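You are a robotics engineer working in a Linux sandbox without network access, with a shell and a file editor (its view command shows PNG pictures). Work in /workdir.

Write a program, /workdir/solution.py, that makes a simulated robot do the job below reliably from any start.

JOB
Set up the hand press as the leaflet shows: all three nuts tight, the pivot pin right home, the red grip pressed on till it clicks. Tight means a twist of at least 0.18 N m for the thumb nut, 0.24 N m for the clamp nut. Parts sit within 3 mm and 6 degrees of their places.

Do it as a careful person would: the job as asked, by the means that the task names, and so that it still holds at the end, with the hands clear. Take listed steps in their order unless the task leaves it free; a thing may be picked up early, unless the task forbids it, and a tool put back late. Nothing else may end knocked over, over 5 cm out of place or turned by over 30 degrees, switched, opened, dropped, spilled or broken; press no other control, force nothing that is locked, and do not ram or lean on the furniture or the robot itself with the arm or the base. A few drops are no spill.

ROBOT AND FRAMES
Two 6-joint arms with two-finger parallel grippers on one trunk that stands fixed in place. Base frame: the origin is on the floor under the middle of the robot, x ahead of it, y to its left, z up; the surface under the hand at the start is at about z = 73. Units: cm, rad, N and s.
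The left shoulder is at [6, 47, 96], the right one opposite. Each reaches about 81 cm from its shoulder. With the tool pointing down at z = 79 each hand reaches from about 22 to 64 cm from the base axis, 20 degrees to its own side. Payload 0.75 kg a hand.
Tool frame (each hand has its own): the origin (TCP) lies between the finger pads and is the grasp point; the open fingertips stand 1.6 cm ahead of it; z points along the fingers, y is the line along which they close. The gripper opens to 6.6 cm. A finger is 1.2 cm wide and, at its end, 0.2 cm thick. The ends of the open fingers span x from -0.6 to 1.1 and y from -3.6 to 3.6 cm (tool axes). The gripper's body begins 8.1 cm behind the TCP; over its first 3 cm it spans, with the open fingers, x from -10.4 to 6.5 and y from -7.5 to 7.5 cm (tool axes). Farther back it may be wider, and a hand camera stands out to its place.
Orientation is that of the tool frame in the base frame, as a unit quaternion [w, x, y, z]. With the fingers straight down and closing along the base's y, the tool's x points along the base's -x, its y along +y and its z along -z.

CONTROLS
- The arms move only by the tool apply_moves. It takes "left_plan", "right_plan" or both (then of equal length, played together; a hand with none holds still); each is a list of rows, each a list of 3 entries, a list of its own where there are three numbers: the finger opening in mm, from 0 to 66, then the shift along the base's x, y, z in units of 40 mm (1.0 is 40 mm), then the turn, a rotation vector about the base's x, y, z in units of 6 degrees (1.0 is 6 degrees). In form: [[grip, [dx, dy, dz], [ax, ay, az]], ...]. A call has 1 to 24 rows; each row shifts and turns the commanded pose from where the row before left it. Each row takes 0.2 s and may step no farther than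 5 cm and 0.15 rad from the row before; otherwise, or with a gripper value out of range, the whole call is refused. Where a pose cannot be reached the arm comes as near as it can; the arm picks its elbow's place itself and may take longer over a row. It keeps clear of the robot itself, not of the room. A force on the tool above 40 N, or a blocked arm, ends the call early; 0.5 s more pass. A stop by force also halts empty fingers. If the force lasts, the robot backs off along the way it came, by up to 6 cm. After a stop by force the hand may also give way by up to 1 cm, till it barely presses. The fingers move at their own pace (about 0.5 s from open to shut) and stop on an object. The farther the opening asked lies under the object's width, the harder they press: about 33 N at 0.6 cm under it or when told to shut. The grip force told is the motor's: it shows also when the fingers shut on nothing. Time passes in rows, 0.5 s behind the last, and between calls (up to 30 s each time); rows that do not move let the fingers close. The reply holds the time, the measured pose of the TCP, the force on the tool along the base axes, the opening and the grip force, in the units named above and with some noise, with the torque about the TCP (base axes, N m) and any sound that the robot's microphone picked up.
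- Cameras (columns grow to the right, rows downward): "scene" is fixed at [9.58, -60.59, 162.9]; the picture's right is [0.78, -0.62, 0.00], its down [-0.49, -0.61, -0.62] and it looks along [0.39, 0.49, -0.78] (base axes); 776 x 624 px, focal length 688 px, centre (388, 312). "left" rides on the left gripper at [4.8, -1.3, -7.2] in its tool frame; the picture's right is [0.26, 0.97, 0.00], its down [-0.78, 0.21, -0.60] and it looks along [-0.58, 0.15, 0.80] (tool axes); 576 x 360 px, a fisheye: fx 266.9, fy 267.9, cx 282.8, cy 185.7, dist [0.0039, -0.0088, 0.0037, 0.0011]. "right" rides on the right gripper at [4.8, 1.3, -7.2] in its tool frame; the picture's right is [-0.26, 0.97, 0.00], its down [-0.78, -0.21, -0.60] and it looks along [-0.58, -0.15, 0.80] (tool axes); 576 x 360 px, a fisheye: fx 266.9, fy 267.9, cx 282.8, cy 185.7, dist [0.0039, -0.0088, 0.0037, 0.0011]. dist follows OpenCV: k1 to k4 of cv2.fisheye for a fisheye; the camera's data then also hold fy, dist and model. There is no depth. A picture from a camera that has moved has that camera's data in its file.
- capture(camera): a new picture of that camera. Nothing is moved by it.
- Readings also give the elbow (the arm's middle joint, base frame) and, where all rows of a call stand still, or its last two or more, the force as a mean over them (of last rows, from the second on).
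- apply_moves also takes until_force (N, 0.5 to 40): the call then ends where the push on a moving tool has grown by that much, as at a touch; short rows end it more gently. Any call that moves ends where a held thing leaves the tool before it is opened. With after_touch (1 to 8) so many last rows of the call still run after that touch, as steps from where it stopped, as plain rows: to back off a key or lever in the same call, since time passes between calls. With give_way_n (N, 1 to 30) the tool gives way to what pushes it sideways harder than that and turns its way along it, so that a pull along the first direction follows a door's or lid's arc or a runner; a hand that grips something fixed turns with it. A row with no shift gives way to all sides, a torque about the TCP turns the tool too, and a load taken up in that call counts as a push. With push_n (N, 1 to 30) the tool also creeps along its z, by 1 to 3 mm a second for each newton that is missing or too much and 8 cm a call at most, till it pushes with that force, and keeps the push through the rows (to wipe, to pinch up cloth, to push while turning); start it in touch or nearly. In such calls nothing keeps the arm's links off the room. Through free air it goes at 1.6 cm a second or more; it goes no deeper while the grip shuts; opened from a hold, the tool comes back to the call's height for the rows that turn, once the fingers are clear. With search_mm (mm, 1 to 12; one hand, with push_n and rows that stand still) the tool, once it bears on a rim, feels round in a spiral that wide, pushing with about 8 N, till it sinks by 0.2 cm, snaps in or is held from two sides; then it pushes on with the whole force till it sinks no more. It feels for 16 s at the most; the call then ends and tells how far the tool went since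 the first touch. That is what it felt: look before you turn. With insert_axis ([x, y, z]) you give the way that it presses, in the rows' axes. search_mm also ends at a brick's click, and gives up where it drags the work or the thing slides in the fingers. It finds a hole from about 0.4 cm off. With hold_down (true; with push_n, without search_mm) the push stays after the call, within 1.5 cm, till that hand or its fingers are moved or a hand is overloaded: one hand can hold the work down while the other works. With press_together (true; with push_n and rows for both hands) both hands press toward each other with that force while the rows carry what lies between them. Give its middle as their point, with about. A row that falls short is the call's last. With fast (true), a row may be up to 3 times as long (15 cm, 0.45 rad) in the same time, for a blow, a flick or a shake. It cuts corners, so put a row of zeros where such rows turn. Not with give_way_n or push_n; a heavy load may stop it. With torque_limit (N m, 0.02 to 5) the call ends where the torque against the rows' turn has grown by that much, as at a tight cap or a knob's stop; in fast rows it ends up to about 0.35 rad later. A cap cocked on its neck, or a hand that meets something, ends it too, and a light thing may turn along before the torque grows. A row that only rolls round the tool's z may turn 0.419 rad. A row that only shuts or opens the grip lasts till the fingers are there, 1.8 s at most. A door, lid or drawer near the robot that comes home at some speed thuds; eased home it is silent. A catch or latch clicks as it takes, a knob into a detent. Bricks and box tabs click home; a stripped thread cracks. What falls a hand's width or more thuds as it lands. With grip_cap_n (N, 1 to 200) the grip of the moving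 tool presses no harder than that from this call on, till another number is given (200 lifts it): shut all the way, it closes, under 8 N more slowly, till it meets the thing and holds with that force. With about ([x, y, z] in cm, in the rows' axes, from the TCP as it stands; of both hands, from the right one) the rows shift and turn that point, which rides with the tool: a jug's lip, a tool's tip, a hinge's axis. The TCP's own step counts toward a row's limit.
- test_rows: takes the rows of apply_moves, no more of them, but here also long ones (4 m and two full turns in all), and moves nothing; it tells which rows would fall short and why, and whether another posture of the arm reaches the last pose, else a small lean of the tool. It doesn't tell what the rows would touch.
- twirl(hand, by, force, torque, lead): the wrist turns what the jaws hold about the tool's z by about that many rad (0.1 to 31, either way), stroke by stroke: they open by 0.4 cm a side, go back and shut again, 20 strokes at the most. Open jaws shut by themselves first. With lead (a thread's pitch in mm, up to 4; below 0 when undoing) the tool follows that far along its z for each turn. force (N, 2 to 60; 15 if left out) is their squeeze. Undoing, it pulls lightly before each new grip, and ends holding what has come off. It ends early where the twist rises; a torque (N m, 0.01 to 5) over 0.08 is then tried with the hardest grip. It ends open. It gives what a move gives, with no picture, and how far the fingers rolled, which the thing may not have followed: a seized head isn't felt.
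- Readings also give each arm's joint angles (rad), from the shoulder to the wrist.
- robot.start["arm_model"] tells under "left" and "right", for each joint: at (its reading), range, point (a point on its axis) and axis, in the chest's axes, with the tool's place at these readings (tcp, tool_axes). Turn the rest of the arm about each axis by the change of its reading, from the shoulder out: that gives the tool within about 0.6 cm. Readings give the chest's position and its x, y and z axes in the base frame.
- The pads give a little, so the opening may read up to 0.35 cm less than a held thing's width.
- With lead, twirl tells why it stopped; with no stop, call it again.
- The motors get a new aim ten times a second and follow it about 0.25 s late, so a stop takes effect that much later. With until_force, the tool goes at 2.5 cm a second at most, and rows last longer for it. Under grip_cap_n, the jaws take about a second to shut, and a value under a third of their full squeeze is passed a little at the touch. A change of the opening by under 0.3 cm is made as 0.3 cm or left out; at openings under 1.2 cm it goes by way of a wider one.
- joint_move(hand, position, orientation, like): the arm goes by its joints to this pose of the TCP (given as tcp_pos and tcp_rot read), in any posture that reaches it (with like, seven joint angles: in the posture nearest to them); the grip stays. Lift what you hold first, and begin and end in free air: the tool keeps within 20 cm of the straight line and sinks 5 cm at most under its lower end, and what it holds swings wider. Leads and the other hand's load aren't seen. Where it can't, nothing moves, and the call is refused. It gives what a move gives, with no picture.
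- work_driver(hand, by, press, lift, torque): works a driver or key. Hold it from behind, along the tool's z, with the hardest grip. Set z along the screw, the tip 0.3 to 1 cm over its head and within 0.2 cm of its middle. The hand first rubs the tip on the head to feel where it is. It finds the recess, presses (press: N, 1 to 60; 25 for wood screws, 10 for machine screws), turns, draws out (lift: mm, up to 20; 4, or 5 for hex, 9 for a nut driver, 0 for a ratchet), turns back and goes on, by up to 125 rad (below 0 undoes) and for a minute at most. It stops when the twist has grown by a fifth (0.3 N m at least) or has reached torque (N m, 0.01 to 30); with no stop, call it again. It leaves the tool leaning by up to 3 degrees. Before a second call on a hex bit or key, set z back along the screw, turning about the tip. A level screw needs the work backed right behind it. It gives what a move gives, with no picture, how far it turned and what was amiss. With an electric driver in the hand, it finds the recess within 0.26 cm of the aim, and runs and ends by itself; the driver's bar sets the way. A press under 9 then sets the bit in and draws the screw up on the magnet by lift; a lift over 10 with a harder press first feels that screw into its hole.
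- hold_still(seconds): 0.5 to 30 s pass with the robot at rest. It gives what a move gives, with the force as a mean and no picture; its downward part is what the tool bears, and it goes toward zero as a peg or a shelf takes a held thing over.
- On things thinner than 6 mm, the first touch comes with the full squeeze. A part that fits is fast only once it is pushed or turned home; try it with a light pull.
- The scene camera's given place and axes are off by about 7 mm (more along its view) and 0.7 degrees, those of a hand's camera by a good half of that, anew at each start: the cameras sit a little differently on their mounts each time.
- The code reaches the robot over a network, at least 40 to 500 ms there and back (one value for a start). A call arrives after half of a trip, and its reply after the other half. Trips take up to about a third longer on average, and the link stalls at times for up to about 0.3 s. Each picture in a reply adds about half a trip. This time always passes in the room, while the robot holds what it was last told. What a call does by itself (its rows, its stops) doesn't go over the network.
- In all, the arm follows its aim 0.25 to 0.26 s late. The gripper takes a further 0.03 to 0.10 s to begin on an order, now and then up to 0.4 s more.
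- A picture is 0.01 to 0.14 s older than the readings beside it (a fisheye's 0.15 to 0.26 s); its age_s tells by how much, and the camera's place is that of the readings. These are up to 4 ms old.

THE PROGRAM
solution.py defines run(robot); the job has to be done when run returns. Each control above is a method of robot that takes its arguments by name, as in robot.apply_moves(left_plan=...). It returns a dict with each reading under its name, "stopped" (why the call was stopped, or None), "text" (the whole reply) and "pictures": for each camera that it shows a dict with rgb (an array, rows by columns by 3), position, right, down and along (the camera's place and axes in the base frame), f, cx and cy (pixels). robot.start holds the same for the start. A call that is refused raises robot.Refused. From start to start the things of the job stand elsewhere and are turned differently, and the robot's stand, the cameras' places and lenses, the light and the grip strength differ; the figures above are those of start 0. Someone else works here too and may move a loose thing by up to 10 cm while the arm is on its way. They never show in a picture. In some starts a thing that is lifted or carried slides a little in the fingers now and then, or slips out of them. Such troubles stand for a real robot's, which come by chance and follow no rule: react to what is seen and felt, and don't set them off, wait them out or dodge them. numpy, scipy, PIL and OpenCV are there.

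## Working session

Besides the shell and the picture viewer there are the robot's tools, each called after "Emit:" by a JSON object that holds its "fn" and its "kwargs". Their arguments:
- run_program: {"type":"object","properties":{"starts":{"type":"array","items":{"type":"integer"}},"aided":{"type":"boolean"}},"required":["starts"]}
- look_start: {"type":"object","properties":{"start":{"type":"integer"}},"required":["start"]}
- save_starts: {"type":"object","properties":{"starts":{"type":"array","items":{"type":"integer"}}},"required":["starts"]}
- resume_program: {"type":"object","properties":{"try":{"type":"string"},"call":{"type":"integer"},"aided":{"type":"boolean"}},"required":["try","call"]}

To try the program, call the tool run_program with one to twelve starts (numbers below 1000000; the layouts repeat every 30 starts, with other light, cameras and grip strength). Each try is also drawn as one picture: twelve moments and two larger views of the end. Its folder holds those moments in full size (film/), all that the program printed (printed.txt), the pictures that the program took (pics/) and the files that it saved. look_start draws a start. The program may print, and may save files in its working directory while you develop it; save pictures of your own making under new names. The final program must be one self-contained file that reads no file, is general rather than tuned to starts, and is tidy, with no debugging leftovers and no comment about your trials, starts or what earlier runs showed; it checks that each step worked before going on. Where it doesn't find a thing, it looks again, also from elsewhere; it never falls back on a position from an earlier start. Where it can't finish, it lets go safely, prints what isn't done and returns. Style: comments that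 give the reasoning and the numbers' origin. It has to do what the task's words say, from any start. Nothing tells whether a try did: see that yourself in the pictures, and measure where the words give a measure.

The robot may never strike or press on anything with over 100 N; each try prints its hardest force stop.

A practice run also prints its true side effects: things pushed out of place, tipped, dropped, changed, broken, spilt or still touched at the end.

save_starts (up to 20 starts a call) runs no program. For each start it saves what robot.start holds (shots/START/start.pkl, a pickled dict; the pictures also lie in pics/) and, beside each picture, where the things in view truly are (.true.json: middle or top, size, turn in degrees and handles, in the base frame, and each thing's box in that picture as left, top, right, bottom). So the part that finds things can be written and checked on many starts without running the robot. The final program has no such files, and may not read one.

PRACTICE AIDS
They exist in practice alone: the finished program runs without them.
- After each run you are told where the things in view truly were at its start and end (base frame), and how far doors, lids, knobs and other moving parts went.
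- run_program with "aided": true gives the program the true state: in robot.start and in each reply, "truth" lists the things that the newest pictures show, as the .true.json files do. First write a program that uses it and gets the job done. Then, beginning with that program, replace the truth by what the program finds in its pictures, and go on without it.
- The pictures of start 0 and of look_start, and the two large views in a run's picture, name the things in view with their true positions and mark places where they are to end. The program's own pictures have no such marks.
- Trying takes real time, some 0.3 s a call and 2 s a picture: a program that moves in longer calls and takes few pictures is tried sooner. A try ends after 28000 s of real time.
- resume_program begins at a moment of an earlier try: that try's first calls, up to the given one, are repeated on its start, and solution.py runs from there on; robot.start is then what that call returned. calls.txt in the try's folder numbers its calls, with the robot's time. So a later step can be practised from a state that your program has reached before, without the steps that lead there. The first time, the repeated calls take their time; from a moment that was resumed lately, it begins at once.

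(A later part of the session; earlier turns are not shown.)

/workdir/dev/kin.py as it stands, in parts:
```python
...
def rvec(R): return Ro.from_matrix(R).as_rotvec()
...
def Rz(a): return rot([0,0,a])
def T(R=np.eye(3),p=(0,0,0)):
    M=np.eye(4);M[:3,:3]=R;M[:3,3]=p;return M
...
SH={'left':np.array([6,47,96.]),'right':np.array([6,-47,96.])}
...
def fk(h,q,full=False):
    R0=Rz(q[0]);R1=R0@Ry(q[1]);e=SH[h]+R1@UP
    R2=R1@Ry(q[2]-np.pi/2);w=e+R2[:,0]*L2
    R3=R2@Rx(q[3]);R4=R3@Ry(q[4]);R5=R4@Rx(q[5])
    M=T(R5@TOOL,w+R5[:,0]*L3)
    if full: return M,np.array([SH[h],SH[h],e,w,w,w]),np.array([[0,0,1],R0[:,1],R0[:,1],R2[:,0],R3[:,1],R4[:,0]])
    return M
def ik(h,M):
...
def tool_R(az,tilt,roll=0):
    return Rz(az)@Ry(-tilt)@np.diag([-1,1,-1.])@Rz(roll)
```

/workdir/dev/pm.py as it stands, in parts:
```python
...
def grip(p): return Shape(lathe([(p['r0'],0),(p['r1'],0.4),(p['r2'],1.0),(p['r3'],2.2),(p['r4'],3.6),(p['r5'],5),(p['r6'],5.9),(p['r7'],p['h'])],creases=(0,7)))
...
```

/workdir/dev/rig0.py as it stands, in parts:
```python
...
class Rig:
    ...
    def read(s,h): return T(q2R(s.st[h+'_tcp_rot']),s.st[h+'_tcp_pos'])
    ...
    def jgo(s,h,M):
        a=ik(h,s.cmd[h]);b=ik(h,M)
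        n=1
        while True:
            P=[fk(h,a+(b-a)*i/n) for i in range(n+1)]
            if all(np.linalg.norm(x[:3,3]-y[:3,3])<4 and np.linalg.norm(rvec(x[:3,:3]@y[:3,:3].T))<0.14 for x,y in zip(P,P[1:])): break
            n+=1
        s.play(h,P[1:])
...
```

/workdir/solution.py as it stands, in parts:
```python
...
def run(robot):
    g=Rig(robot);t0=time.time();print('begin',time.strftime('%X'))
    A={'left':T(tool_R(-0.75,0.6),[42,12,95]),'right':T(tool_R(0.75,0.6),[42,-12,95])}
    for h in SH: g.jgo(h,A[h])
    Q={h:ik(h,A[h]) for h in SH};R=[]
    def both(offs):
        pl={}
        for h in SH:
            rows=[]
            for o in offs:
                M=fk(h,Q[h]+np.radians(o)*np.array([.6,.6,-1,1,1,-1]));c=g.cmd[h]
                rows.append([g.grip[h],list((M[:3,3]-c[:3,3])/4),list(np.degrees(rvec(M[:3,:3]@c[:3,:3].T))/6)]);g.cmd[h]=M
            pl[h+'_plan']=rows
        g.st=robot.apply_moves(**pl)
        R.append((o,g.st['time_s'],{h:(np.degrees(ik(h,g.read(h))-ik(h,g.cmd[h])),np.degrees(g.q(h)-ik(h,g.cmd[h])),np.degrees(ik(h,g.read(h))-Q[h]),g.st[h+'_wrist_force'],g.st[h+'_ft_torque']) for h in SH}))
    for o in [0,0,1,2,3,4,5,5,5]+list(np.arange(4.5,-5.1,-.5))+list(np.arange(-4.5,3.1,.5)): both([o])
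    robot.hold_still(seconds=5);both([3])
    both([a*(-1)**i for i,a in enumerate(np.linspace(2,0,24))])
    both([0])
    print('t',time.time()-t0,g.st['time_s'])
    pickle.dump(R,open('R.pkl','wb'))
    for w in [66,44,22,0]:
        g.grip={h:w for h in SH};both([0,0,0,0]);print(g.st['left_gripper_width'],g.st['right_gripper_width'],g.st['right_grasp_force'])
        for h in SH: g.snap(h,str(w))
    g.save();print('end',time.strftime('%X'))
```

Emit:
{"fn": "run_program", "kwargs": {"starts": [0,1,2]}}

```text
start 0: the program ran to its end; ended at 73 s after 63 calls; force stops 0; side effects: none; picture: runs/005_start0/film.png
truly, at the start (base frame, cm): lower die middle [46.7, -17.2, 75.1], turned 100.0 degrees; guide fence middle [31.4, -1.8, 74.5], turned 38.0 degrees; square spacer middle [54.0, 5.8, 76.6], turned -37.0 degrees; press head middle [53.7, 15.6, 78.2], turned 112.0 degrees; thick washer middle [34.5, 8.5, 74.9], turned -90.0 degrees; return spring middle [62.1, -39.2, 75.0], turned 162.0 degrees; press ram middle [61.8, -30.6, 78.5], turned -141.0 degrees; press lever middle [53.3, -31.8, 77.6], turned -85.0 degrees; pivot pin middle [34.5, -36.1, 75.5], turned -44.0 degrees; thumb nut middle [40.9, 11.2, 74.5], turned 126.0 degrees; thumb nut middle [41.6, -25.5, 74.5], turned 13.0 degrees; clamp nut middle [30.5, 27.4, 74.9], turned -167.0 degrees; lever grip middle [47.8, -27.4, 77.1], turned 4.0 degrees; press base middle [50.5, -7.5, 82.5], turned -90.0 degrees; press work board middle [45.5, -7.5, 75.4], turned -90.0 degrees; leaflet middle [77.8, -33.0, 86.3], turned -91.0 degrees
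truly, at the end (base frame, cm): lower die middle [46.7, -17.2, 75.1], turned 100.0 degrees; guide fence middle [31.4, -1.8, 74.5], turned 38.0 degrees; square spacer middle [54.0, 5.8, 76.6], turned -37.0 degrees; press head middle [53.7, 15.6, 78.2], turned 112.0 degrees; thick washer middle [34.5, 8.5, 74.9], turned -90.0 degrees; return spring middle [62.1, -39.2, 75.0], turned 162.0 degrees; press ram middle [61.8, -30.6, 78.5], turned -141.0 degrees; press lever middle [53.3, -31.8, 77.6], turned -85.0 degrees; pivot pin middle [34.5, -36.1, 75.5], turned -44.0 degrees; thumb nut middle [40.9, 11.2, 74.5], turned 126.0 degrees; thumb nut middle [41.6, -25.5, 74.5], turned 13.0 degrees; clamp nut middle [30.5, 27.4, 74.9], turned -167.0 degrees; lever grip middle [47.8, -27.4, 77.1], turned 4.0 degrees; press base middle [50.5, -7.5, 82.5], turned -90.0 degrees; press work board middle [45.5, -7.5, 75.4], turned -90.0 degrees; leaflet middle [77.8, -33.0, 86.3], turned -91.0 degrees
begin 09:34:03
t 64.8851101398468 62.8
6.6 6.6 0.1
4.39 4.39 0.1
2.21 2.21 0.1
0.0 0.0 25.7
end 09:35:28

start 1: the program ran to its end; ended at 63 s after 63 calls; force stops 0; side effects: none; picture: runs/005_start1/film.png
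truly, at the start (base frame, cm): lower die middle [29.2, -8.3, 75.1], turned 48.0 degrees; guide fence middle [26.9, 15.0, 73.6], turned 85.0 degrees; square spacer middle [54.6, 13.6, 76.6], turned -11.0 degrees; press head middle [66.3, 16.7, 77.8], turned 34.0 degrees; thick washer middle [34.5, 18.5, 74.9], turned -90.0 degrees; return spring middle [51.4, -27.9, 75.0], turned -166.0 degrees; press ram middle [61.9, -29.4, 78.5], turned 24.0 degrees; press lever middle [53.3, -21.8, 77.6], turned -85.0 degrees; pivot pin middle [34.5, -26.1, 75.5], turned -37.0 degrees; thumb nut middle [38.7, 12.5, 74.5], turned -20.0 degrees; thumb nut middle [49.3, -8.2, 74.5], turned -3.0 degrees; clamp nut middle [34.4, 36.8, 74.9], turned -48.0 degrees; lever grip middle [38.3, -15.2, 77.1], turned 178.0 degrees; press base middle [50.5, 2.5, 82.5], turned -90.0 degrees; press work board middle [45.5, 2.5, 75.4], turned -90.0 degrees; leaflet middle [77.1, -25.5, 86.3], turned -92.0 degrees
truly, at the end (base frame, cm): lower die middle [29.2, -8.3, 75.1], turned 48.0 degrees; guide fence middle [26.9, 15.0, 73.6], turned 85.0 degrees; square spacer middle [54.6, 13.6, 76.6], turned -11.0 degrees; press head middle [66.3, 16.7, 77.8], turned 34.0 degrees; thick washer middle [34.5, 18.5, 74.9], turned -90.0 degrees; return spring middle [51.4, -27.9, 75.0], turned -166.0 degrees; press ram middle [61.9, -29.4, 78.5], turned 24.0 degrees; press lever middle [53.3, -21.8, 77.6], turned -85.0 degrees; pivot pin middle [34.5, -26.1, 75.5], turned -37.0 degrees; thumb nut middle [38.7, 12.5, 74.5], turned -20.0 degrees; thumb nut middle [49.3, -8.2, 74.5], turned -3.0 degrees; clamp nut middle [34.4, 36.8, 74.9], turned -48.0 degrees; lever grip middle [38.3, -15.2, 77.1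], turned 178.0 degrees; press base middle [50.5, 2.5, 82.5], turned -90.0 degrees; press work board middle [45.5, 2.5, 75.4], turned -90.0 degrees; leaflet middle [77.1, -25.5, 86.3], turned -92.0 degrees
begin 09:34:03
t 59.12115168571472 55.0
6.6 6.6 0.0
4.39 4.39 0.0
2.21 2.21 0.1
0.0 0.0 21.3
end 09:35:21

start 2: the program ran to its end; ended at 60 s after 63 calls; force stops 0; side effects: none; picture: runs/005_start2/film.png
truly, at the start (base frame, cm): lower die middle [42.0, -48.9, 74.2], turned 176.0 degrees; guide fence middle [31.4, -4.1, 74.5], turned 97.0 degrees; square spacer middle [49.3, 10.8, 76.6], turned -13.0 degrees; press head middle [50.4, 25.5, 78.2], turned -157.0 degrees; thick washer middle [29.5, 8.5, 74.9], turned -90.0 degrees; return spring middle [52.6, -17.5, 75.0], turned 82.0 degrees; press ram middle [56.7, -24.3, 78.5], turned -79.0 degrees; press lever middle [48.3, -31.8, 77.6], turned -85.0 degrees; pivot pin middle [29.5, -36.1, 75.5], turned -44.0 degrees; thumb nut middle [44.0, 4.1, 74.5], turned 33.0 degrees; thumb nut middle [42.7, -19.7, 74.5], turned -106.0 degrees; clamp nut middle [34.0, 16.8, 74.9], turned -31.0 degrees; lever grip middle [36.4, -27.0, 77.1], turned -139.0 degrees; press base middle [45.5, -7.5, 82.5], turned -90.0 degrees; press work board middle [40.5, -7.5, 75.4], turned -90.0 degrees
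truly, at the end (base frame, cm): lower die middle [42.0, -48.9, 74.2], turned 176.0 degrees; guide fence middle [31.4, -4.1, 74.5], turned 97.0 degrees; square spacer middle [49.3, 10.8, 76.6], turned -13.0 degrees; press head middle [50.4, 25.5, 78.2], turned -157.0 degrees; thick washer middle [29.5, 8.5, 74.9], turned -90.0 degrees; return spring middle [52.6, -17.5, 75.0], turned 82.0 degrees; press ram middle [56.7, -24.3, 78.5], turned -79.0 degrees; press lever middle [48.3, -31.8, 77.6], turned -85.0 degrees; pivot pin middle [29.5, -36.1, 75.5], turned -44.0 degrees; thumb nut middle [44.0, 4.1, 74.5], turned 33.0 degrees; thumb nut middle [42.7, -19.7, 74.5], turned -106.0 degrees; clamp nut middle [34.0, 16.8, 74.9], turned -31.0 degrees; lever grip middle [36.4, -27.0, 77.1], turned -139.0 degrees; press base middle [45.5, -7.5, 82.5], turned -90.0 degrees; press work board middle [40.5, -7.5, 75.4], turned -90.0 degrees; leaflet middle [73.6, -35.8, 86.3], turned -82.0 degrees
begin 09:34:02
t 56.43596792221069 52.8
6.6 6.6 0.1
4.39 4.39 0.0
2.21 2.21 0.1
0.0 0.0 25.7
end 09:35:17
```

```bash
cd /workdir/dev && python3 -c "import matplotlib; print(matplotlib.__version__)"; python3 - <<'E'
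from rig0 import *
import cv2
R=pickle.load(open('../runs/005_start0/R.pkl','rb'))
for o,t,d in R[:22]+R[26:38]+R[-4:]: print(round(o,1),t,d['right'][0],d['right'][2],d['right'][3],d['right'][4])
for s in range(3):
    R=pickle.load(open(f'../runs/005_start{s}/R.pkl','rb'))
    for h in SH:
        a=np.mean([r[2][h][0] for r in R[24:29]],0);b=np.mean([r[2][h][0] for r in R[41:45]],0)
        print(s,h,'band',abs(a-b)/2,'mid',(a+b)/2,'sd',np.std([r[2][h][0] for r in R[22:29]],0),'degauss',R[-1][2][h][0])
L=pickle.load(open('../runs/005_start0/log.pkl','rb'))
ims=[l['pic']['rgb'][...,::-1] for l in L if l['cam']=='right']
ims=[cv2.resize((255*(i/255)**.6).astype(np.uint8),None,fx=1.7,fy=1.7,interpolation=cv2.INTER_CUBIC) for i in ims]
cv2.imwrite('../tmp/a.jpg',np.vstack([np.hstack(ims[:2]),np.hstack(ims[2:])]))
E
```

```text
0 5.5 [-0.5  -0.71  0.46  1.19 -0.07 -1.28] [-0.5  -0.71  0.46  1.19 -0.07 -1.28] [1.7, 2.1, 2.8] [-0.18, 0.19, -0.01]
0 6.5 [-0.48 -0.71  0.53  1.16 -0.13 -1.24] [-0.48 -0.71  0.53  1.16 -0.13 -1.24] [1.8, 1.3, 4.1] [-0.12, 0.18, -0.01]
1 7.4 [-0.52 -0.83  0.85  1.03 -0.01 -0.91] [ 0.08 -0.23 -0.15  2.03  0.99 -1.91] [-8.0, -6.9, -1.3] [0.11, -0.21, -0.01]
2 8.4 [-0.45 -0.91  0.92  0.75 -0.13 -0.98] [ 0.75  0.29 -1.08  2.75  1.87 -2.98] [-6.4, -7.8, -0.6] [0.11, -0.2, 0.03]
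3 9.4 [-0.42 -0.82  1.05  0.67 -0.47 -0.67] [ 1.38  0.98 -1.95  3.67  2.53 -3.67] [-7.8, -8.5, -1.2] [0.09, -0.22, 0.01]
4 10.3 [-0.51 -0.72  0.98  1.12 -0.45 -1.08] [ 1.89  1.68 -3.02  5.12  3.55 -5.08] [-7.6, -8.1, -1.0] [0.13, -0.17, 0.0]
5 11.3 [-0.41 -0.63  0.97  1.29 -0.49 -0.98] [ 2.59  2.37 -4.03  6.29  4.51 -5.98] [-7.8, -7.6, -1.1] [0.11, -0.19, -0.03]
5 12.3 [-0.39 -0.54  0.81  1.32 -0.41 -1.08] [ 2.61  2.46 -4.19  6.32  4.59 -6.08] [-7.2, -7.2, -0.9] [0.15, -0.21, -0.02]
5 13.2 [-0.37 -0.53  0.76  1.3  -0.36 -1.05] [ 2.63  2.47 -4.24  6.3   4.64 -6.05] [-6.2, -7.0, -0.6] [0.12, -0.2, 0.0]
4.5 14.2 [-0.05 -0.19  0.17  0.99  0.23 -0.99] [ 2.65  2.51 -4.33  5.49  4.73 -5.49] [-0.2, 0.8, 2.3] [-0.15, 0.22, -0.02]
4.0 15.2 [-0.24  0.04  0.19  1.73 -0.06 -1.69] [ 2.16  2.44 -3.81  5.73  3.94 -5.69] [3.1, 4.6, 3.3] [-0.24, 0.12, 0.03]
3.5 16.2 [-0.13  0.38  0.05  1.4   0.09 -1.32] [ 1.97  2.48 -3.45  4.9   3.59 -4.82] [4.3, 5.1, 2.6] [-0.08, 0.17, -0.01]
3.0 17.2 [-0.13  0.68 -0.1   1.58  0.39 -1.75] [ 1.67  2.48 -3.1   4.58  3.39 -4.75] [4.9, 6.9, 0.7] [-0.19, 0.18, 0.03]
2.5 18.2 [-0.06  0.98 -0.01  1.09  0.24 -1.08] [ 1.44  2.48 -2.51  3.59  2.74 -3.58] [7.9, 7.4, -0.5] [-0.14, 0.17, 0.0]
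2.0 19.5 [-0.09  1.24 -0.04  1.47  0.04 -1.74] [ 1.11  2.44 -2.04  3.47  2.04 -3.74] [7.4, 9.4, -0.7] [-0.12, 0.19, -0.01]
1.5 20.5 [-0.11  1.41 -0.    1.06  0.09 -1.29] [ 0.79  2.31 -1.5   2.56  1.59 -2.79] [8.7, 9.6, -1.8] [-0.2, 0.19, 0.0]
1.0 21.5 [-0.13  1.41 -0.1   1.21  0.08 -1.53] [ 0.47  2.01 -1.1   2.21  1.08 -2.53] [9.4, 9.0, -1.4] [-0.19, 0.15, -0.01]
0.5 22.4 [-0.18  1.46 -0.1   1.79  0.23 -2.07] [ 0.12  1.76 -0.6   2.29  0.73 -2.57] [8.4, 9.2, -2.0] [-0.1, 0.17, -0.02]
0.0 23.4 [-0.15  1.3   0.13  1.46 -0.12 -1.81] [-0.15  1.3   0.13  1.46 -0.12 -1.81] [8.7, 8.9, -2.6] [-0.12, 0.14, 0.0]
-0.5 24.4 [-0.22  1.48 -0.39  1.73  0.58 -1.71] [-0.52  1.18  0.11  1.23  0.08 -1.21] [9.6, 7.9, -1.5] [-0.11, 0.11, 0.01]
-1.0 25.3 [-0.13  1.26  0.02  1.63  0.08 -1.81] [-0.73  0.66  1.02  0.63 -0.92 -0.81] [8.4, 9.7, -1.8] [-0.14, 0.2, -0.02]
-1.5 26.3 [-0.25  1.4  -0.23  1.8   0.37 -2.11] [-1.15  0.5   1.27  0.3  -1.13 -0.61] [8.2, 8.4, -1.4] [-0.16, 0.22, -0.02]
-4.0 31.1 [-0.25  1.52 -0.34  2.09  0.3  -2.19] [-2.65 -0.88  3.66 -1.91 -3.7   1.81] [8.8, 8.9, -1.5] [-0.14, 0.19, -0.03]
-4.5 32.1 [-0.21  1.46 -0.2   2.25  0.08 -2.33] [-2.91 -1.24  4.3  -2.25 -4.42  2.17] [7.7, 7.6, -1.8] [-0.11, 0.26, -0.03]
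-5.0 33.2 [-0.21  1.35 -0.18  1.66  0.22 -2.07] [-3.21 -1.65  4.82 -3.34 -4.78  2.93] [9.5, 8.0, -1.6] [-0.13, 0.26, -0.01]
-4.5 34.3 [-0.51  1.02  0.36  1.43  0.01 -1.36] [-3.21 -1.68  4.86 -3.07 -4.49  3.14] [0.7, 0.0, -5.0] [0.1, -0.17, 0.02]
-4.0 35.4 [-0.22  0.73  0.41  1.05  0.03 -1.15] [-2.62 -1.67  4.41 -2.95 -3.97  2.85] [-3.4, -2.1, -4.9] [0.1, -0.19, -0.03]
-3.5 36.3 [-0.32  0.39  0.81  1.08 -0.37 -0.85] [-2.42 -1.71  4.31 -2.42 -3.87  2.65] [-2.6, -2.7, -3.7] [0.18, -0.12, 0.02]
-3.0 37.3 [-0.22  0.08  0.65  0.8  -0.12 -0.65] [-2.02 -1.72  3.65 -2.2  -3.12  2.35] [-4.1, -5.4, -3.7] [0.12, -0.2, 0.04]
-2.5 38.4 [-0.26 -0.19  0.62  1.01 -0.15 -0.82] [-1.76 -1.69  3.12 -1.49 -2.65  1.68] [-5.4, -6.2, -2.3] [0.17, -0.14, 0.05]
-2.0 39.3 [-0.4  -0.48  0.72  1.1  -0.26 -0.98] [-1.6  -1.68  2.72 -0.9  -2.26  1.02] [-7.0, -6.2, -2.5] [0.12, -0.2, 0.03]
-1.5 40.3 [-0.33 -0.74  0.64  0.93  0.05 -0.76] [-1.23 -1.64  2.14 -0.57 -1.45  0.74] [-7.0, -8.3, -0.8] [0.05, -0.16, 0.0]
-1.0 41.4 [-0.29 -0.8   0.93  1.11 -0.39 -0.9 ] [-0.89 -1.4   1.93  0.11 -1.39  0.1 ] [-6.8, -7.0, -0.4] [-0.02, -0.08, 0.0]
-0.5 42.4 [-0.19 -0.58  0.7   0.78 -0.23 -0.58] [-0.49 -0.88  1.2   0.28 -0.73 -0.08] [-6.7, -7.2, -0.5] [0.14, -0.19, 0.0]
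3.0 49.4 [-0.19 -0.73  0.93  0.47 -0.31 -0.57] [ 1.61  1.07 -2.07  3.47  2.69 -3.57] [-6.8, -8.1, -1.7] [0.14, -0.19, 0.02]
3 56.2 [-0.09 -0.54  0.57  0.36 -0.14 -0.4 ] [ 1.71  1.26 -2.43  3.36  2.86 -3.4 ] [-3.5, -5.9, -0.3] [0.09, -0.08, -0.01]
-0.0 61.8 [-0.17  0.83  0.42  0.91 -0.1  -1.06] [-0.17  0.83  0.42  0.91 -0.1  -1.06] [7.5, 6.7, -0.1] [-0.19, 0.2, -0.01]
0 62.8 [-0.17  0.81  0.45  0.91 -0.11 -1.06] [-0.17  0.81  0.45  0.91 -0.11 -1.06] [6.7, 6.1, -0.7] [-0.11, 0.16, 0.02]
0 left band [0.16 1.07 0.46 0.2  0.28 0.19] mid [ 0.57  0.11  0.24 -2.89  0.83  2.94] sd [0.06 0.03 0.11 0.16 0.17 0.24] degauss [ 0.55  0.5   0.35 -2.72  0.77  2.94]
0 right band [0.02 1.08 0.56 0.69 0.23 0.79] mid [-0.25  0.38  0.32  1.32 -0.04 -1.39] sd [0.04 0.09 0.14 0.3  0.17 0.34] degauss [-0.17  0.81  0.45  0.91 -0.11 -1.06]
1 left band [0.19 1.08 0.53 0.27 0.4  0.24] mid [ 0.55  0.09  0.01 -2.81  0.6   2.94] sd [0.06 0.05 0.1  0.22 0.17 0.33] degauss [ 0.48  0.7   0.01 -2.41  0.43  2.43]
1 right band [0.07 1.02 0.47 0.6  0.14 0.74] mid [-0.33  0.48  0.22  1.72  0.02 -1.7 ] sd [0.07 0.07 0.06 0.31 0.14 0.33] degauss [-0.39  1.02  0.25  2.32  0.04 -2.5 ]
2 left band [0.08 0.94 0.51 0.14 0.39 0.23] mid [ 0.58 -0.12  0.29 -2.85  0.9   2.94] sd [0.09 0.1  0.14 0.33 0.23 0.3 ] degauss [ 0.7   0.52  0.26 -3.26  0.87  3.31]
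2 right band [0.05 0.92 0.37 0.52 0.2  0.64] mid [-0.26  0.46  0.52  1.32 -0.14 -1.36] sd [0.08 0.08 0.14 0.35 0.17 0.34] degauss [-0.18  0.86  0.7   1.35 -0.12 -1.34]Traceback (most recent call last):
  File "<string>", line 1, in <module>
    import matplotlib; print(matplotlib.__version__)
    ^^^^^^^^^^^^^^^^^
ModuleNotFoundError: No module named 'matplotlib'
```

View /workdir/tmp/a.jpg

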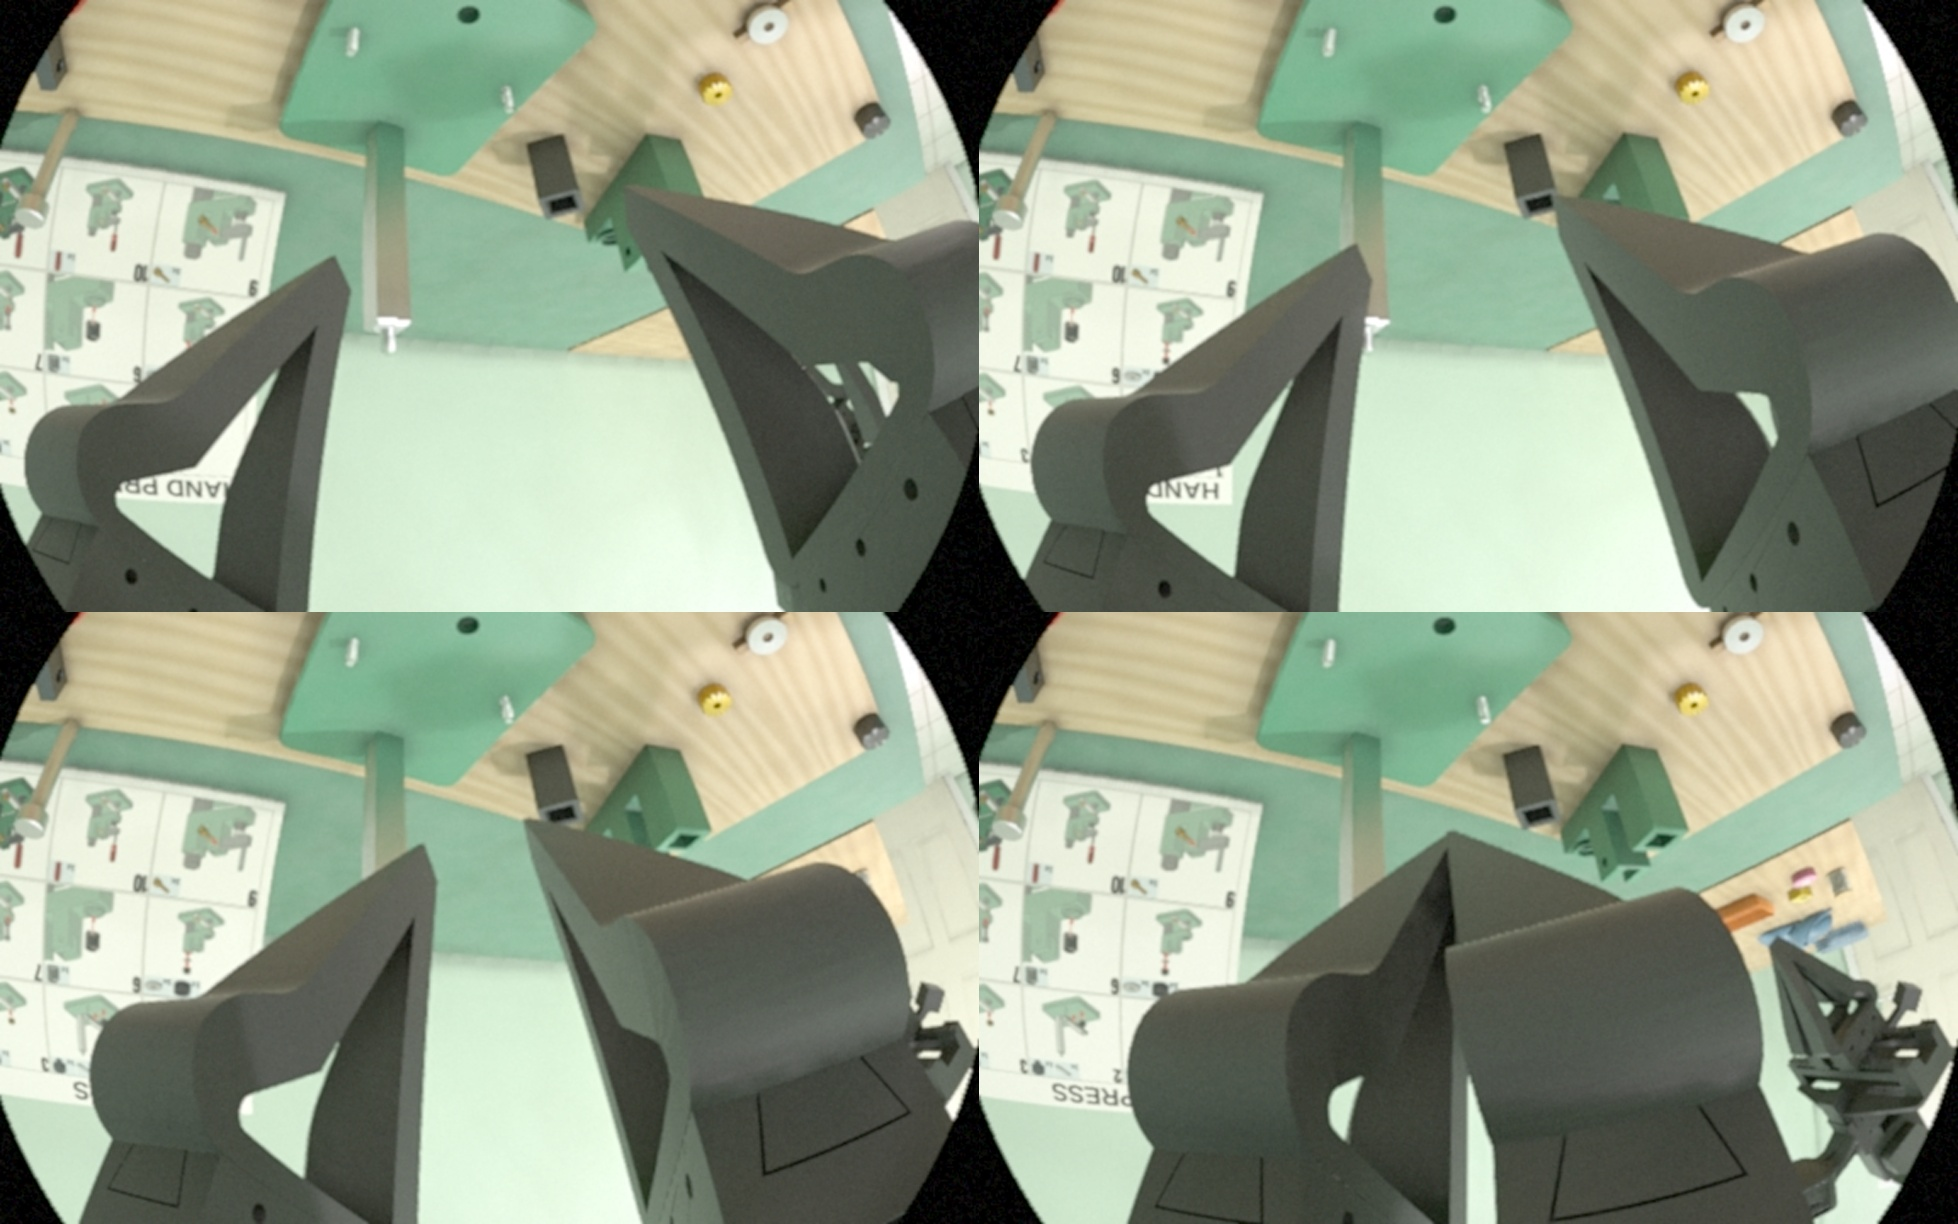

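```bash
cd /workdir && python3 - <<'E'
import sys;sys.path.insert(0,'dev')
from rig0 import *
A={'left':T(tool_R(-0.75,0.6),[42,12,95]),'right':T(tool_R(0.75,0.6),[42,-12,95])}
for s in range(3):
  R=pickle.load(open(f'runs/005_start{s}/R.pkl','rb'))
  for h in SH:
    Q=ik(h,A[h]);E=[];U=[]
    for o,t,d in R:
        M,p,a=fk(h,Q+np.radians(d[h][2]),True);U.append(np.cross(a,M[:3,3]-p)@d[h][3]/100+a@d[h][4]);E.append(d[h][0])
    E=np.array(E);U=np.array(U);f=np.array([np.polyfit(E[:,j],U[:,j],1) for j in range(6)])
    print(s,h,'Nm/deg',f[:,0],'zero',-f[:,1]/f[:,0],'res',(U-E*f[:,0]-f[:,1]).std(0),'fric',abs(U[24:29].mean(0)-U[41:45].mean(0))/2,(U[24:29].mean(0)+U[41:45].mean(0))/2)
print(np.degrees(Q)); print(np.std([d[h][0]-d[h][1] for o,t,d in R],0))
for e,u in list(zip(E,U))[6:16]: print(e,u)
E
python3 - <<'E'
s=open('/workdir/solution.py').read()
a=s.index("    for o in [0,0,1");b=s.index("    print('t'")
s=s[:a]+"""    both(np.linspace(0,4,12))
    for o in np.arange(4,5.51,.1): both([o])
    both(np.linspace(5.5,1,24))
    for o in np.arange(1,-3,-.5): both(np.linspace(o,o-.5,6)[1:])
    for i in range(4): both([-3])
    pickle.dump(R,open('R.pkl','wb'))
    for o,t,d in R: print(round(o,1),d['right'][2],d['left'][2])
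    print(robot.test_rows(right_plan=[[66,[10,0,0],[0,0,0]]])['text'])
"""
open('/workdir/solution.py','w').write(s)
E
```

```text
0 left Nm/deg [ 1.29  0.19  6.48  0.06 -3.78 -0.02] zero [ 0.61 -3.32  0.32 -2.55  0.72  3.02] res [0.3  0.83 1.17 0.1  1.11 0.04] fric [0.32 0.16 3.33 0.08 1.84 0.03] [ 0.12  0.65  0.2  -0.    0.06  0.01]
0 right Nm/deg [ 0.34  0.28  5.69  0.13 -4.19 -0.05] zero [-0.28 -1.27  0.34  1.27 -0.04 -1.31] res [0.34 0.75 1.34 0.08 1.01 0.03] fric [0.19 0.11 2.99 0.09 1.58 0.05] [-0.04  0.56  0.13 -0.02  0.04  0.01]
1 left Nm/deg [ 0.23  0.    7.02  0.04 -3.93  0.  ] zero [    0.46 -1804.24    -0.07    -2.69     0.59     0.89] res [0.3  0.87 0.94 0.09 0.93 0.05] fric [0.09 0.07 3.57 0.03 1.83 0.03] [-0.    0.67  0.28 -0.02  0.06  0.01]
1 right Nm/deg [ 0.56  0.3   6.2   0.07 -3.42 -0.  ] zero [-0.22 -1.1   0.17  1.53  0.08 11.97] res [0.3  0.89 1.06 0.08 1.2  0.05] fric [0.2  0.03 3.33 0.05 1.76 0.02] [-0.    0.57  0.13 -0.02  0.04  0.01]
2 left Nm/deg [ 0.52 -0.13  5.82  0.04 -3.75 -0.02] zero [ 0.57  4.59  0.18 -2.58  0.88  2.91] res [0.34 0.75 1.42 0.08 1.07 0.04] fric [0.15 0.14 3.59 0.03 1.87 0.01] [-0.1   0.56  0.27 -0.06  0.13  0.  ]
2 right Nm/deg [-0.01  0.16  6.22  0.05 -3.49 -0.03] zero [ 1.6  -2.22  0.54  1.33 -0.18 -1.29] res [0.27 0.87 1.02 0.07 0.95 0.04] fric [0.19 0.07 3.19 0.02 1.63 0.  ] [ 0.06  0.6   0.13 -0.    0.04  0.01]
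[ 44.55  11.42 103.72  -1.75  30.51   2.81]
[0.05 0.04 0.06 0.14 0.08 0.16]
[-0.56 -0.57  1.2   1.15 -0.68 -1.16] [-0.19  0.79  3.38 -0.15  1.64 -0.02]
[-0.53 -0.54  1.13  1.12 -0.63 -1.1 ] [ 0.22  0.63  3.41 -0.11  1.71 -0.07]
[-0.53 -0.53  1.08  1.12 -0.6  -1.1 ] [-0.01  0.38  3.19 -0.13  1.63 -0.05]
[-0.24 -0.21  0.56  1.58 -0.12 -1.47] [-0.04 -0.32  1.06 -0.05  0.72 -0.02]
[-0.12  0.11  0.19  0.78  0.01 -0.67] [-0.06 -0.99 -1.91 -0.04 -0.84 -0.04]
[-0.25  0.41  0.15  1.57 -0.01 -1.66] [ 0.2  -1.07 -2.57  0.17 -1.07  0.06]
[-0.24  0.67 -0.07  1.82  0.31 -1.91] [ 0.33 -0.8  -2.45  0.12 -1.07 -0.  ]
[-0.14  0.97  0.15  1.09  0.15 -1.38] [ 0.   -0.09 -2.8   0.06 -1.41  0.02]
[-0.3   1.25  0.44  1.69 -0.32 -1.95] [-0.27  0.16 -3.05  0.03 -1.63  0.06]
[-0.14  1.42  0.2   1.31  0.04 -1.23] [ 0.4   0.32 -3.22  0.16 -1.79  0.04]
```

Emit:
{"fn": "run_program", "kwargs": {"starts": [1]}}

```text
start 1: the program ran to its end; ended at 42 s after 33 calls; force stops 0; side effects: none; picture: runs/006_start1/film.png
truly, at the start (base frame, cm): lower die middle [29.2, -8.3, 75.1], turned 48.0 degrees; guide fence middle [26.9, 15.0, 73.6], turned 85.0 degrees; square spacer middle [54.6, 13.6, 76.6], turned -11.0 degrees; press head middle [66.3, 16.7, 77.8], turned 34.0 degrees; thick washer middle [34.5, 18.5, 74.9], turned -90.0 degrees; return spring middle [51.4, -27.9, 75.0], turned -166.0 degrees; press ram middle [61.9, -29.4, 78.5], turned 24.0 degrees; press lever middle [53.3, -21.8, 77.6], turned -85.0 degrees; pivot pin middle [34.5, -26.1, 75.5], turned -37.0 degrees; thumb nut middle [38.7, 12.5, 74.5], turned -20.0 degrees; thumb nut middle [49.3, -8.2, 74.5], turned -3.0 degrees; clamp nut middle [34.4, 36.8, 74.9], turned -48.0 degrees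; lever grip middle [38.3, -15.2, 77.1], turned 178.0 degrees; press base middle [50.5, 2.5, 82.5], turned -90.0 degrees; press work board middle [45.5, 2.5, 75.4], turned -90.0 degrees; leaflet middle [77.1, -25.5, 86.3], turned -92.0 degrees
truly, at the end (base frame, cm): lower die middle [29.2, -8.3, 75.1], turned 48.0 degrees; guide fence middle [26.9, 15.0, 73.6], turned 85.0 degrees; square spacer middle [54.6, 13.6, 76.6], turned -11.0 degrees; press head middle [66.3, 16.7, 77.8], turned 34.0 degrees; thick washer middle [34.5, 18.5, 74.9], turned -90.0 degrees; return spring middle [51.4, -27.9, 75.0], turned -166.0 degrees; press ram middle [61.9, -29.4, 78.5], turned 24.0 degrees; press lever middle [53.3, -21.8, 77.6], turned -85.0 degrees; pivot pin middle [34.5, -26.1, 75.5], turned -37.0 degrees; thumb nut middle [38.7, 12.5, 74.5], turned -20.0 degrees; thumb nut middle [49.3, -8.2, 74.5], turned -3.0 degrees; clamp nut middle [34.4, 36.8, 74.9], turned -48.0 degrees; lever grip middle [38.3, -15.2, 77.1], turned 178.0 degrees; press base middle [50.5, 2.5, 82.5], turned -90.0 degrees; press work board middle [45.5, 2.5, 75.4], turned -90.0 degrees; leaflet middle [77.1, -25.5, 86.3], turned -92.0 degrees
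3  1.62 -3.77  1.23  4.24 -1.05]
4.0 [ 2.12  1.77 -3.14  4.85  3.61 -4.94] [ 2.84  1.6  -3.72  1.36  4.09 -1.25]
4.1 [ 2.15  1.76 -3.12  4.75  3.49 -4.84] [ 3.    1.62 -3.8   1.33  4.19 -0.94]
4.2 [ 2.19  2.   -3.66  5.55  4.28 -5.63] [ 2.97  1.88 -4.14  1.43  4.66 -1.34]
4.3 [ 2.2   2.1  -3.71  5.62  4.33 -5.67] [ 3.13  1.88 -4.13  1.34  4.64 -1.23]
4.4 [ 2.21  2.12 -3.72  5.78  4.28 -5.76] [ 3.16  1.97 -4.27  1.29  4.81 -1.31]
4.5 [ 2.26  2.1  -3.67  5.93  4.21 -5.82] [ 3.13  1.95 -4.27  2.27  4.8  -2.21]
4.6 [ 2.38  2.14 -3.7   5.82  4.2  -5.63] [ 3.13  1.96 -4.32  2.27  4.84 -2.2 ]
4.7 [ 2.42  2.18 -3.81  5.71  4.3  -5.77] [ 3.33  2.03 -4.41  2.14  4.85 -2.03]
4.8 [ 2.58  2.34 -4.06  5.67  4.5  -5.69] [ 3.36  2.07 -4.5   2.28  4.92 -2.09]
4.9 [ 2.58  2.46 -4.27  6.16  4.86 -6.26] [ 3.39  2.28 -4.83  3.03  5.38 -2.94]
5.0 [ 2.64  2.5  -4.35  6.16  4.92 -6.3 ] [ 3.38  2.27 -4.83  2.87  5.34 -2.84]
5.1 [ 2.65  2.55 -4.4   6.15  4.92 -6.29] [ 3.49  2.29 -4.91  2.59  5.34 -2.56]
5.2 [ 2.74  2.48 -4.29  6.18  4.72 -6.23] [ 3.74  2.34 -5.07  2.36  5.44 -2.16]
5.3 [ 2.8   2.55 -4.54  6.99  5.38 -7.15] [ 3.73  2.56 -5.38  3.38  5.78 -3.18]
5.4 [ 2.82  2.57 -4.59  6.93  5.39 -6.97] [ 3.7   2.62 -5.52  3.57  5.93 -3.36]
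5.5 [ 2.82  2.62 -4.66  6.93  5.41 -6.97] [ 3.66  2.61 -5.47  3.74  5.8  -3.64]
1.0 [ 0.31  1.98 -0.92  2.59  1.1  -2.7 ] [ 1.03  1.91 -1.72 -1.2   1.89  1.3 ]
0.5 [-0.17  1.63 -0.29  2.73  0.23 -2.95] [ 0.78  1.71 -1.63 -1.3   1.99  1.44]
0.0 [-0.27  1.43 -0.1   1.48  0.2  -1.41] [ 0.56  1.44 -0.97 -2.19  1.23  2.3 ]
-0.5 [-0.51  1.02  0.53  0.87 -0.37 -0.99] [ 0.29  1.01 -0.33 -2.82  0.47  2.8 ]
-1.0 [-0.81  0.55  1.11  0.31 -0.98 -0.44] [ 0.11  0.66  0.3  -3.31 -0.15  3.39]
-1.5 [-1.    0.39  1.31 -0.29 -1.14  0.19] [-0.33  0.54  0.56 -3.88 -0.31  4.01]
-2.0 [-1.4  -0.01  1.96 -0.56 -1.82  0.6 ] [-0.55  0.16  1.18 -4.29 -1.03  4.56]
-2.5 [-1.57 -0.25  2.18 -0.89 -1.98  0.9 ] [-0.77 -0.25  1.83 -5.43 -1.65  5.5 ]
-3.0 [-1.93 -0.56  2.86 -1.15 -2.8   1.2 ] [-1.04 -0.34  1.83 -5.89 -1.5   6.05]
-3 [-1.94 -0.6   2.91 -1.14 -2.82  1.18] [-1.04 -0.37  1.87 -5.9  -1.51  6.06]
-3 [-1.95 -0.61  2.93 -1.12 -2.82  1.16] [-1.04 -0.39  1.9  -5.9  -1.52  6.06]
-3 [-1.97 -0.63  2.94 -1.11 -2.81  1.14] [-1.06 -0.41  1.93 -5.87 -1.53  6.02]
-3 [-1.97 -0.65  2.97 -1.11 -2.82  1.14] [-1.06 -0.44  1.97 -5.87 -1.54  6.02]
right hand would fall short: row 1 (row 1: the arm is stretched; short by 15.0 cm and 0.0 rad; no clear posture reaches the last pose from here)
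```

```bash
cd /workdir && python3 - <<'E'
import sys;sys.path.insert(0,'dev')
from rig0 import *
A={'left':T(tool_R(-0.75,0.6),[42,12,95]),'right':T(tool_R(0.75,0.6),[42,-12,95])}
R=pickle.load(open(f'runs/006_start1/R.pkl','rb'))
for h in ['right']:
    Q=ik(h,A[h]);pr=None
    for o,t,d in R:
        M=fk(h,Q+np.radians(d[h][2]));C=fk(h,Q+np.radians(o)*np.array([.6,.6,-1,1,1,-1]))
        B=Rz(0.75)
        if pr is not None: print(round(o,1),'cmd',(C[:3,3]-pr[1][:3,3])@B*10,'got',(M[:3,3]-pr[0][:3,3])@B*10,'err',(M[:3,3]-C[:3,3])@B*10,np.degrees(rvec(M[:3,:3]@C[:3,:3].T))@B)
        pr=M,C
E
```

```text
4.0 cmd [0. 0. 0.] got [0.35 0.08 0.3 ] err [-2.93 -1.08  0.68] [ 0.29 -0.16  0.15]
4.1 cmd [ 0.14  0.76 -0.05] got [0.21 0.08 0.1 ] err [-2.86 -1.76  0.83] [ 0.21 -0.33  0.03]
4.2 cmd [ 0.14  0.76 -0.05] got [0.28 2.06 0.2 ] err [-2.72 -0.46  1.08] [0.48 0.08 0.35]
4.3 cmd [ 0.14  0.76 -0.05] got [ 0.06  0.21 -0.7 ] err [-2.8  -1.    0.42] [0.48 0.13 0.26]
4.4 cmd [ 0.14  0.76 -0.05] got [0.19 0.5  0.  ] err [-2.74 -1.26  0.47] [0.55 0.03 0.17]
4.5 cmd [ 0.14  0.76 -0.05] got [-0.09  0.63 -0.  ] err [-2.97 -1.38  0.52] [ 0.61 -0.06  0.09]
4.6 cmd [ 0.14  0.76 -0.05] got [ 0.11  0.85 -0.1 ] err [-3.   -1.29  0.46] [ 0.58 -0.12 -0.02]
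4.7 cmd [ 0.13  0.76 -0.04] got [0.2  0.22 0.1 ] err [-2.93 -1.84  0.61] [ 0.37 -0.16  0.09]
4.8 cmd [ 0.13  0.76 -0.04] got [ 0.52  1.43 -0.1 ] err [-2.55 -1.17  0.55] [ 0.34 -0.11  0.09]
4.9 cmd [ 0.13  0.77 -0.04] got [-0.11  1.06 -0.3 ] err [-2.79 -0.87  0.3 ] [0.45 0.1  0.3 ]
5.0 cmd [ 0.13  0.77 -0.04] got [0.19 0.5  0.1 ] err [-2.72 -1.14  0.44] [0.38 0.05 0.29]
5.1 cmd [ 0.13  0.77 -0.04] got [ 0.21  0.08 -0.1 ] err [-2.64 -1.83  0.38] [ 0.34 -0.01  0.18]
5.2 cmd [ 0.13  0.77 -0.04] got [-0.03  0.85  0.2 ] err [-2.8  -1.75  0.63] [ 0.37 -0.21  0.08]
5.3 cmd [ 0.13  0.77 -0.04] got [-0.86  2.3   0.  ] err [-3.78 -0.22  0.67] [0.59 0.18 0.54]
5.4 cmd [ 0.12  0.77 -0.04] got [0.21 0.08 0.1 ] err [-3.7  -0.91  0.81] [0.59 0.11 0.33]
5.5 cmd [ 0.12  0.77 -0.04] got [ 0.28  0.01 -0.  ] err [-3.54 -1.67  0.85] [0.55 0.05 0.22]
1.0 cmd [ -6.86 -33.5    2.2 ] got [ -4.47 -31.5  -11.5 ] err [ -1.15   0.32 -12.84] [0.46 1.58 0.45]
0.5 cmd [-0.92 -3.55  0.28] got [-0.49 -4.05  0.5 ] err [ -0.72  -0.18 -12.62] [0.62 1.3  0.61]
0.0 cmd [-0.95 -3.51  0.28] got [-0.74 -3.14  0.6 ] err [ -0.5    0.19 -12.3 ] [0.51 1.56 0.26]
-0.5 cmd [-0.98 -3.48  0.28] got [-1.44 -3.16  0.5 ] err [ -0.96   0.51 -12.08] [0.37 1.52 0.42]
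-1.0 cmd [-1.01 -3.44  0.29] got [-1.01 -3.57  1.5 ] err [ -0.96   0.37 -10.87] [0.34 1.31 0.4 ]
-1.5 cmd [-1.04 -3.4   0.29] got [-0.54 -2.64  0.4 ] err [ -0.46   1.14 -10.77] [0.32 1.49 0.43]
-2.0 cmd [-1.07 -3.36  0.3 ] got [-1.28 -3.87  0.5 ] err [ -0.66   0.63 -10.56] [0.48 1.37 0.29]
-2.5 cmd [-1.1  -3.32  0.3 ] got [-0.64 -2.    1.  ] err [-0.2   1.95 -9.86] [0.5  1.49 0.49]
-3.0 cmd [-1.13 -3.28  0.3 ] got [-1.15 -3.44 -0.2 ] err [ -0.22   1.8  -10.36] [0.61 1.35 0.48]
-3 cmd [0. 0. 0.] got [-0.21 -0.08 -0.  ] err [ -0.43   1.72 -10.36] [0.61 1.35 0.48]
-3 cmd [0. 0. 0.] got [-0.07 -0.07  0.  ] err [ -0.5    1.65 -10.36] [0.61 1.35 0.48]
-3 cmd [0. 0. 0.] got [-0.07 -0.07  0.1 ] err [ -0.57   1.58 -10.26] [0.61 1.35 0.48]
-3 cmd [0. 0. 0.] got [-0.14 -0.01  0.  ] err [ -0.71   1.57 -10.26] [0.61 1.35 0.48]
```

```bash
cd /workdir && cat > solution.py <<'E'
import sys;sys.path.insert(0,'/workdir/dev')
from rig0 import *
def run(robot):
    g=Rig(robot);t0=time.time()
    A={'left':T(tool_R(-0.75,0.5),[46,9,85]),'right':T(tool_R(0.75,0.1),[40,-12,88])}
    for h in SH: g.jgo(h,T(p=[0,0,8])@A[h])
    def both(offs):
        pl={}
        for h in SH:
            rows=[]
            for o in offs:
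                M=T(p=o[:3])@A[h]@T(Rz(np.radians(o[3])));c=g.cmd[h]
                rows.append([g.grip[h],list((M[:3,3]-c[:3,3])/4),list(np.degrees(rvec(M[:3,:3]@c[:3,:3].T))/6)]);g.cmd[h]=M
            pl[h+'_plan']=rows
        g.st=robot.apply_moves(**pl)
        return np.array([np.r_[(g.read(h)[:3,3]-g.cmd[h][:3,3])@Rz(a)*10,np.degrees(rvec(g.read(h)[:3,:3]@g.cmd[h][:3,:3].T))@Rz(a)] for h,a in zip(SH,[-.75,.75])])
    both([[0,0,z,0] for z in (6,4,2,0)])
    rng=np.random.default_rng(0)
    for name,n,roll,still in [('1',1,0,0),('5',5,0,0),('20',20,0,0),('5roll',5,1.5,0),('5still',5,0,3),('20roll',20,1.5,0)]:
        E=[]
        for k in range(7):
            d=rng.uniform(-.15,.15,2);H=rng.uniform(2.2,3)
            both([[0,0,H,0]])
            E.append(both([[*d,H*i/n,roll*(i%2)] for i in range(n-1,-1,-1)]+[[*d,0,0]]*still))
        print(name,'mean',*np.mean(E,0),'sd',*np.std(E,0))
    for roll in [0,0.7,1.5,3]:
        both([[0,0,4,0]]);both([[0.03*i,0.02*i,-0.05*i,0] for i in (-40,-30,-20,-10,-5,0)])
        E=[both([[0.03*i,0.02*i,-0.05*i,roll],[0.03*i,0.02*i,-0.05*i,0]]) for i in range(1,15)]
        print('creep',roll,'mean',*np.mean(E,0),'sd',*np.std(E,0))
E
```

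```text
(no output)
```

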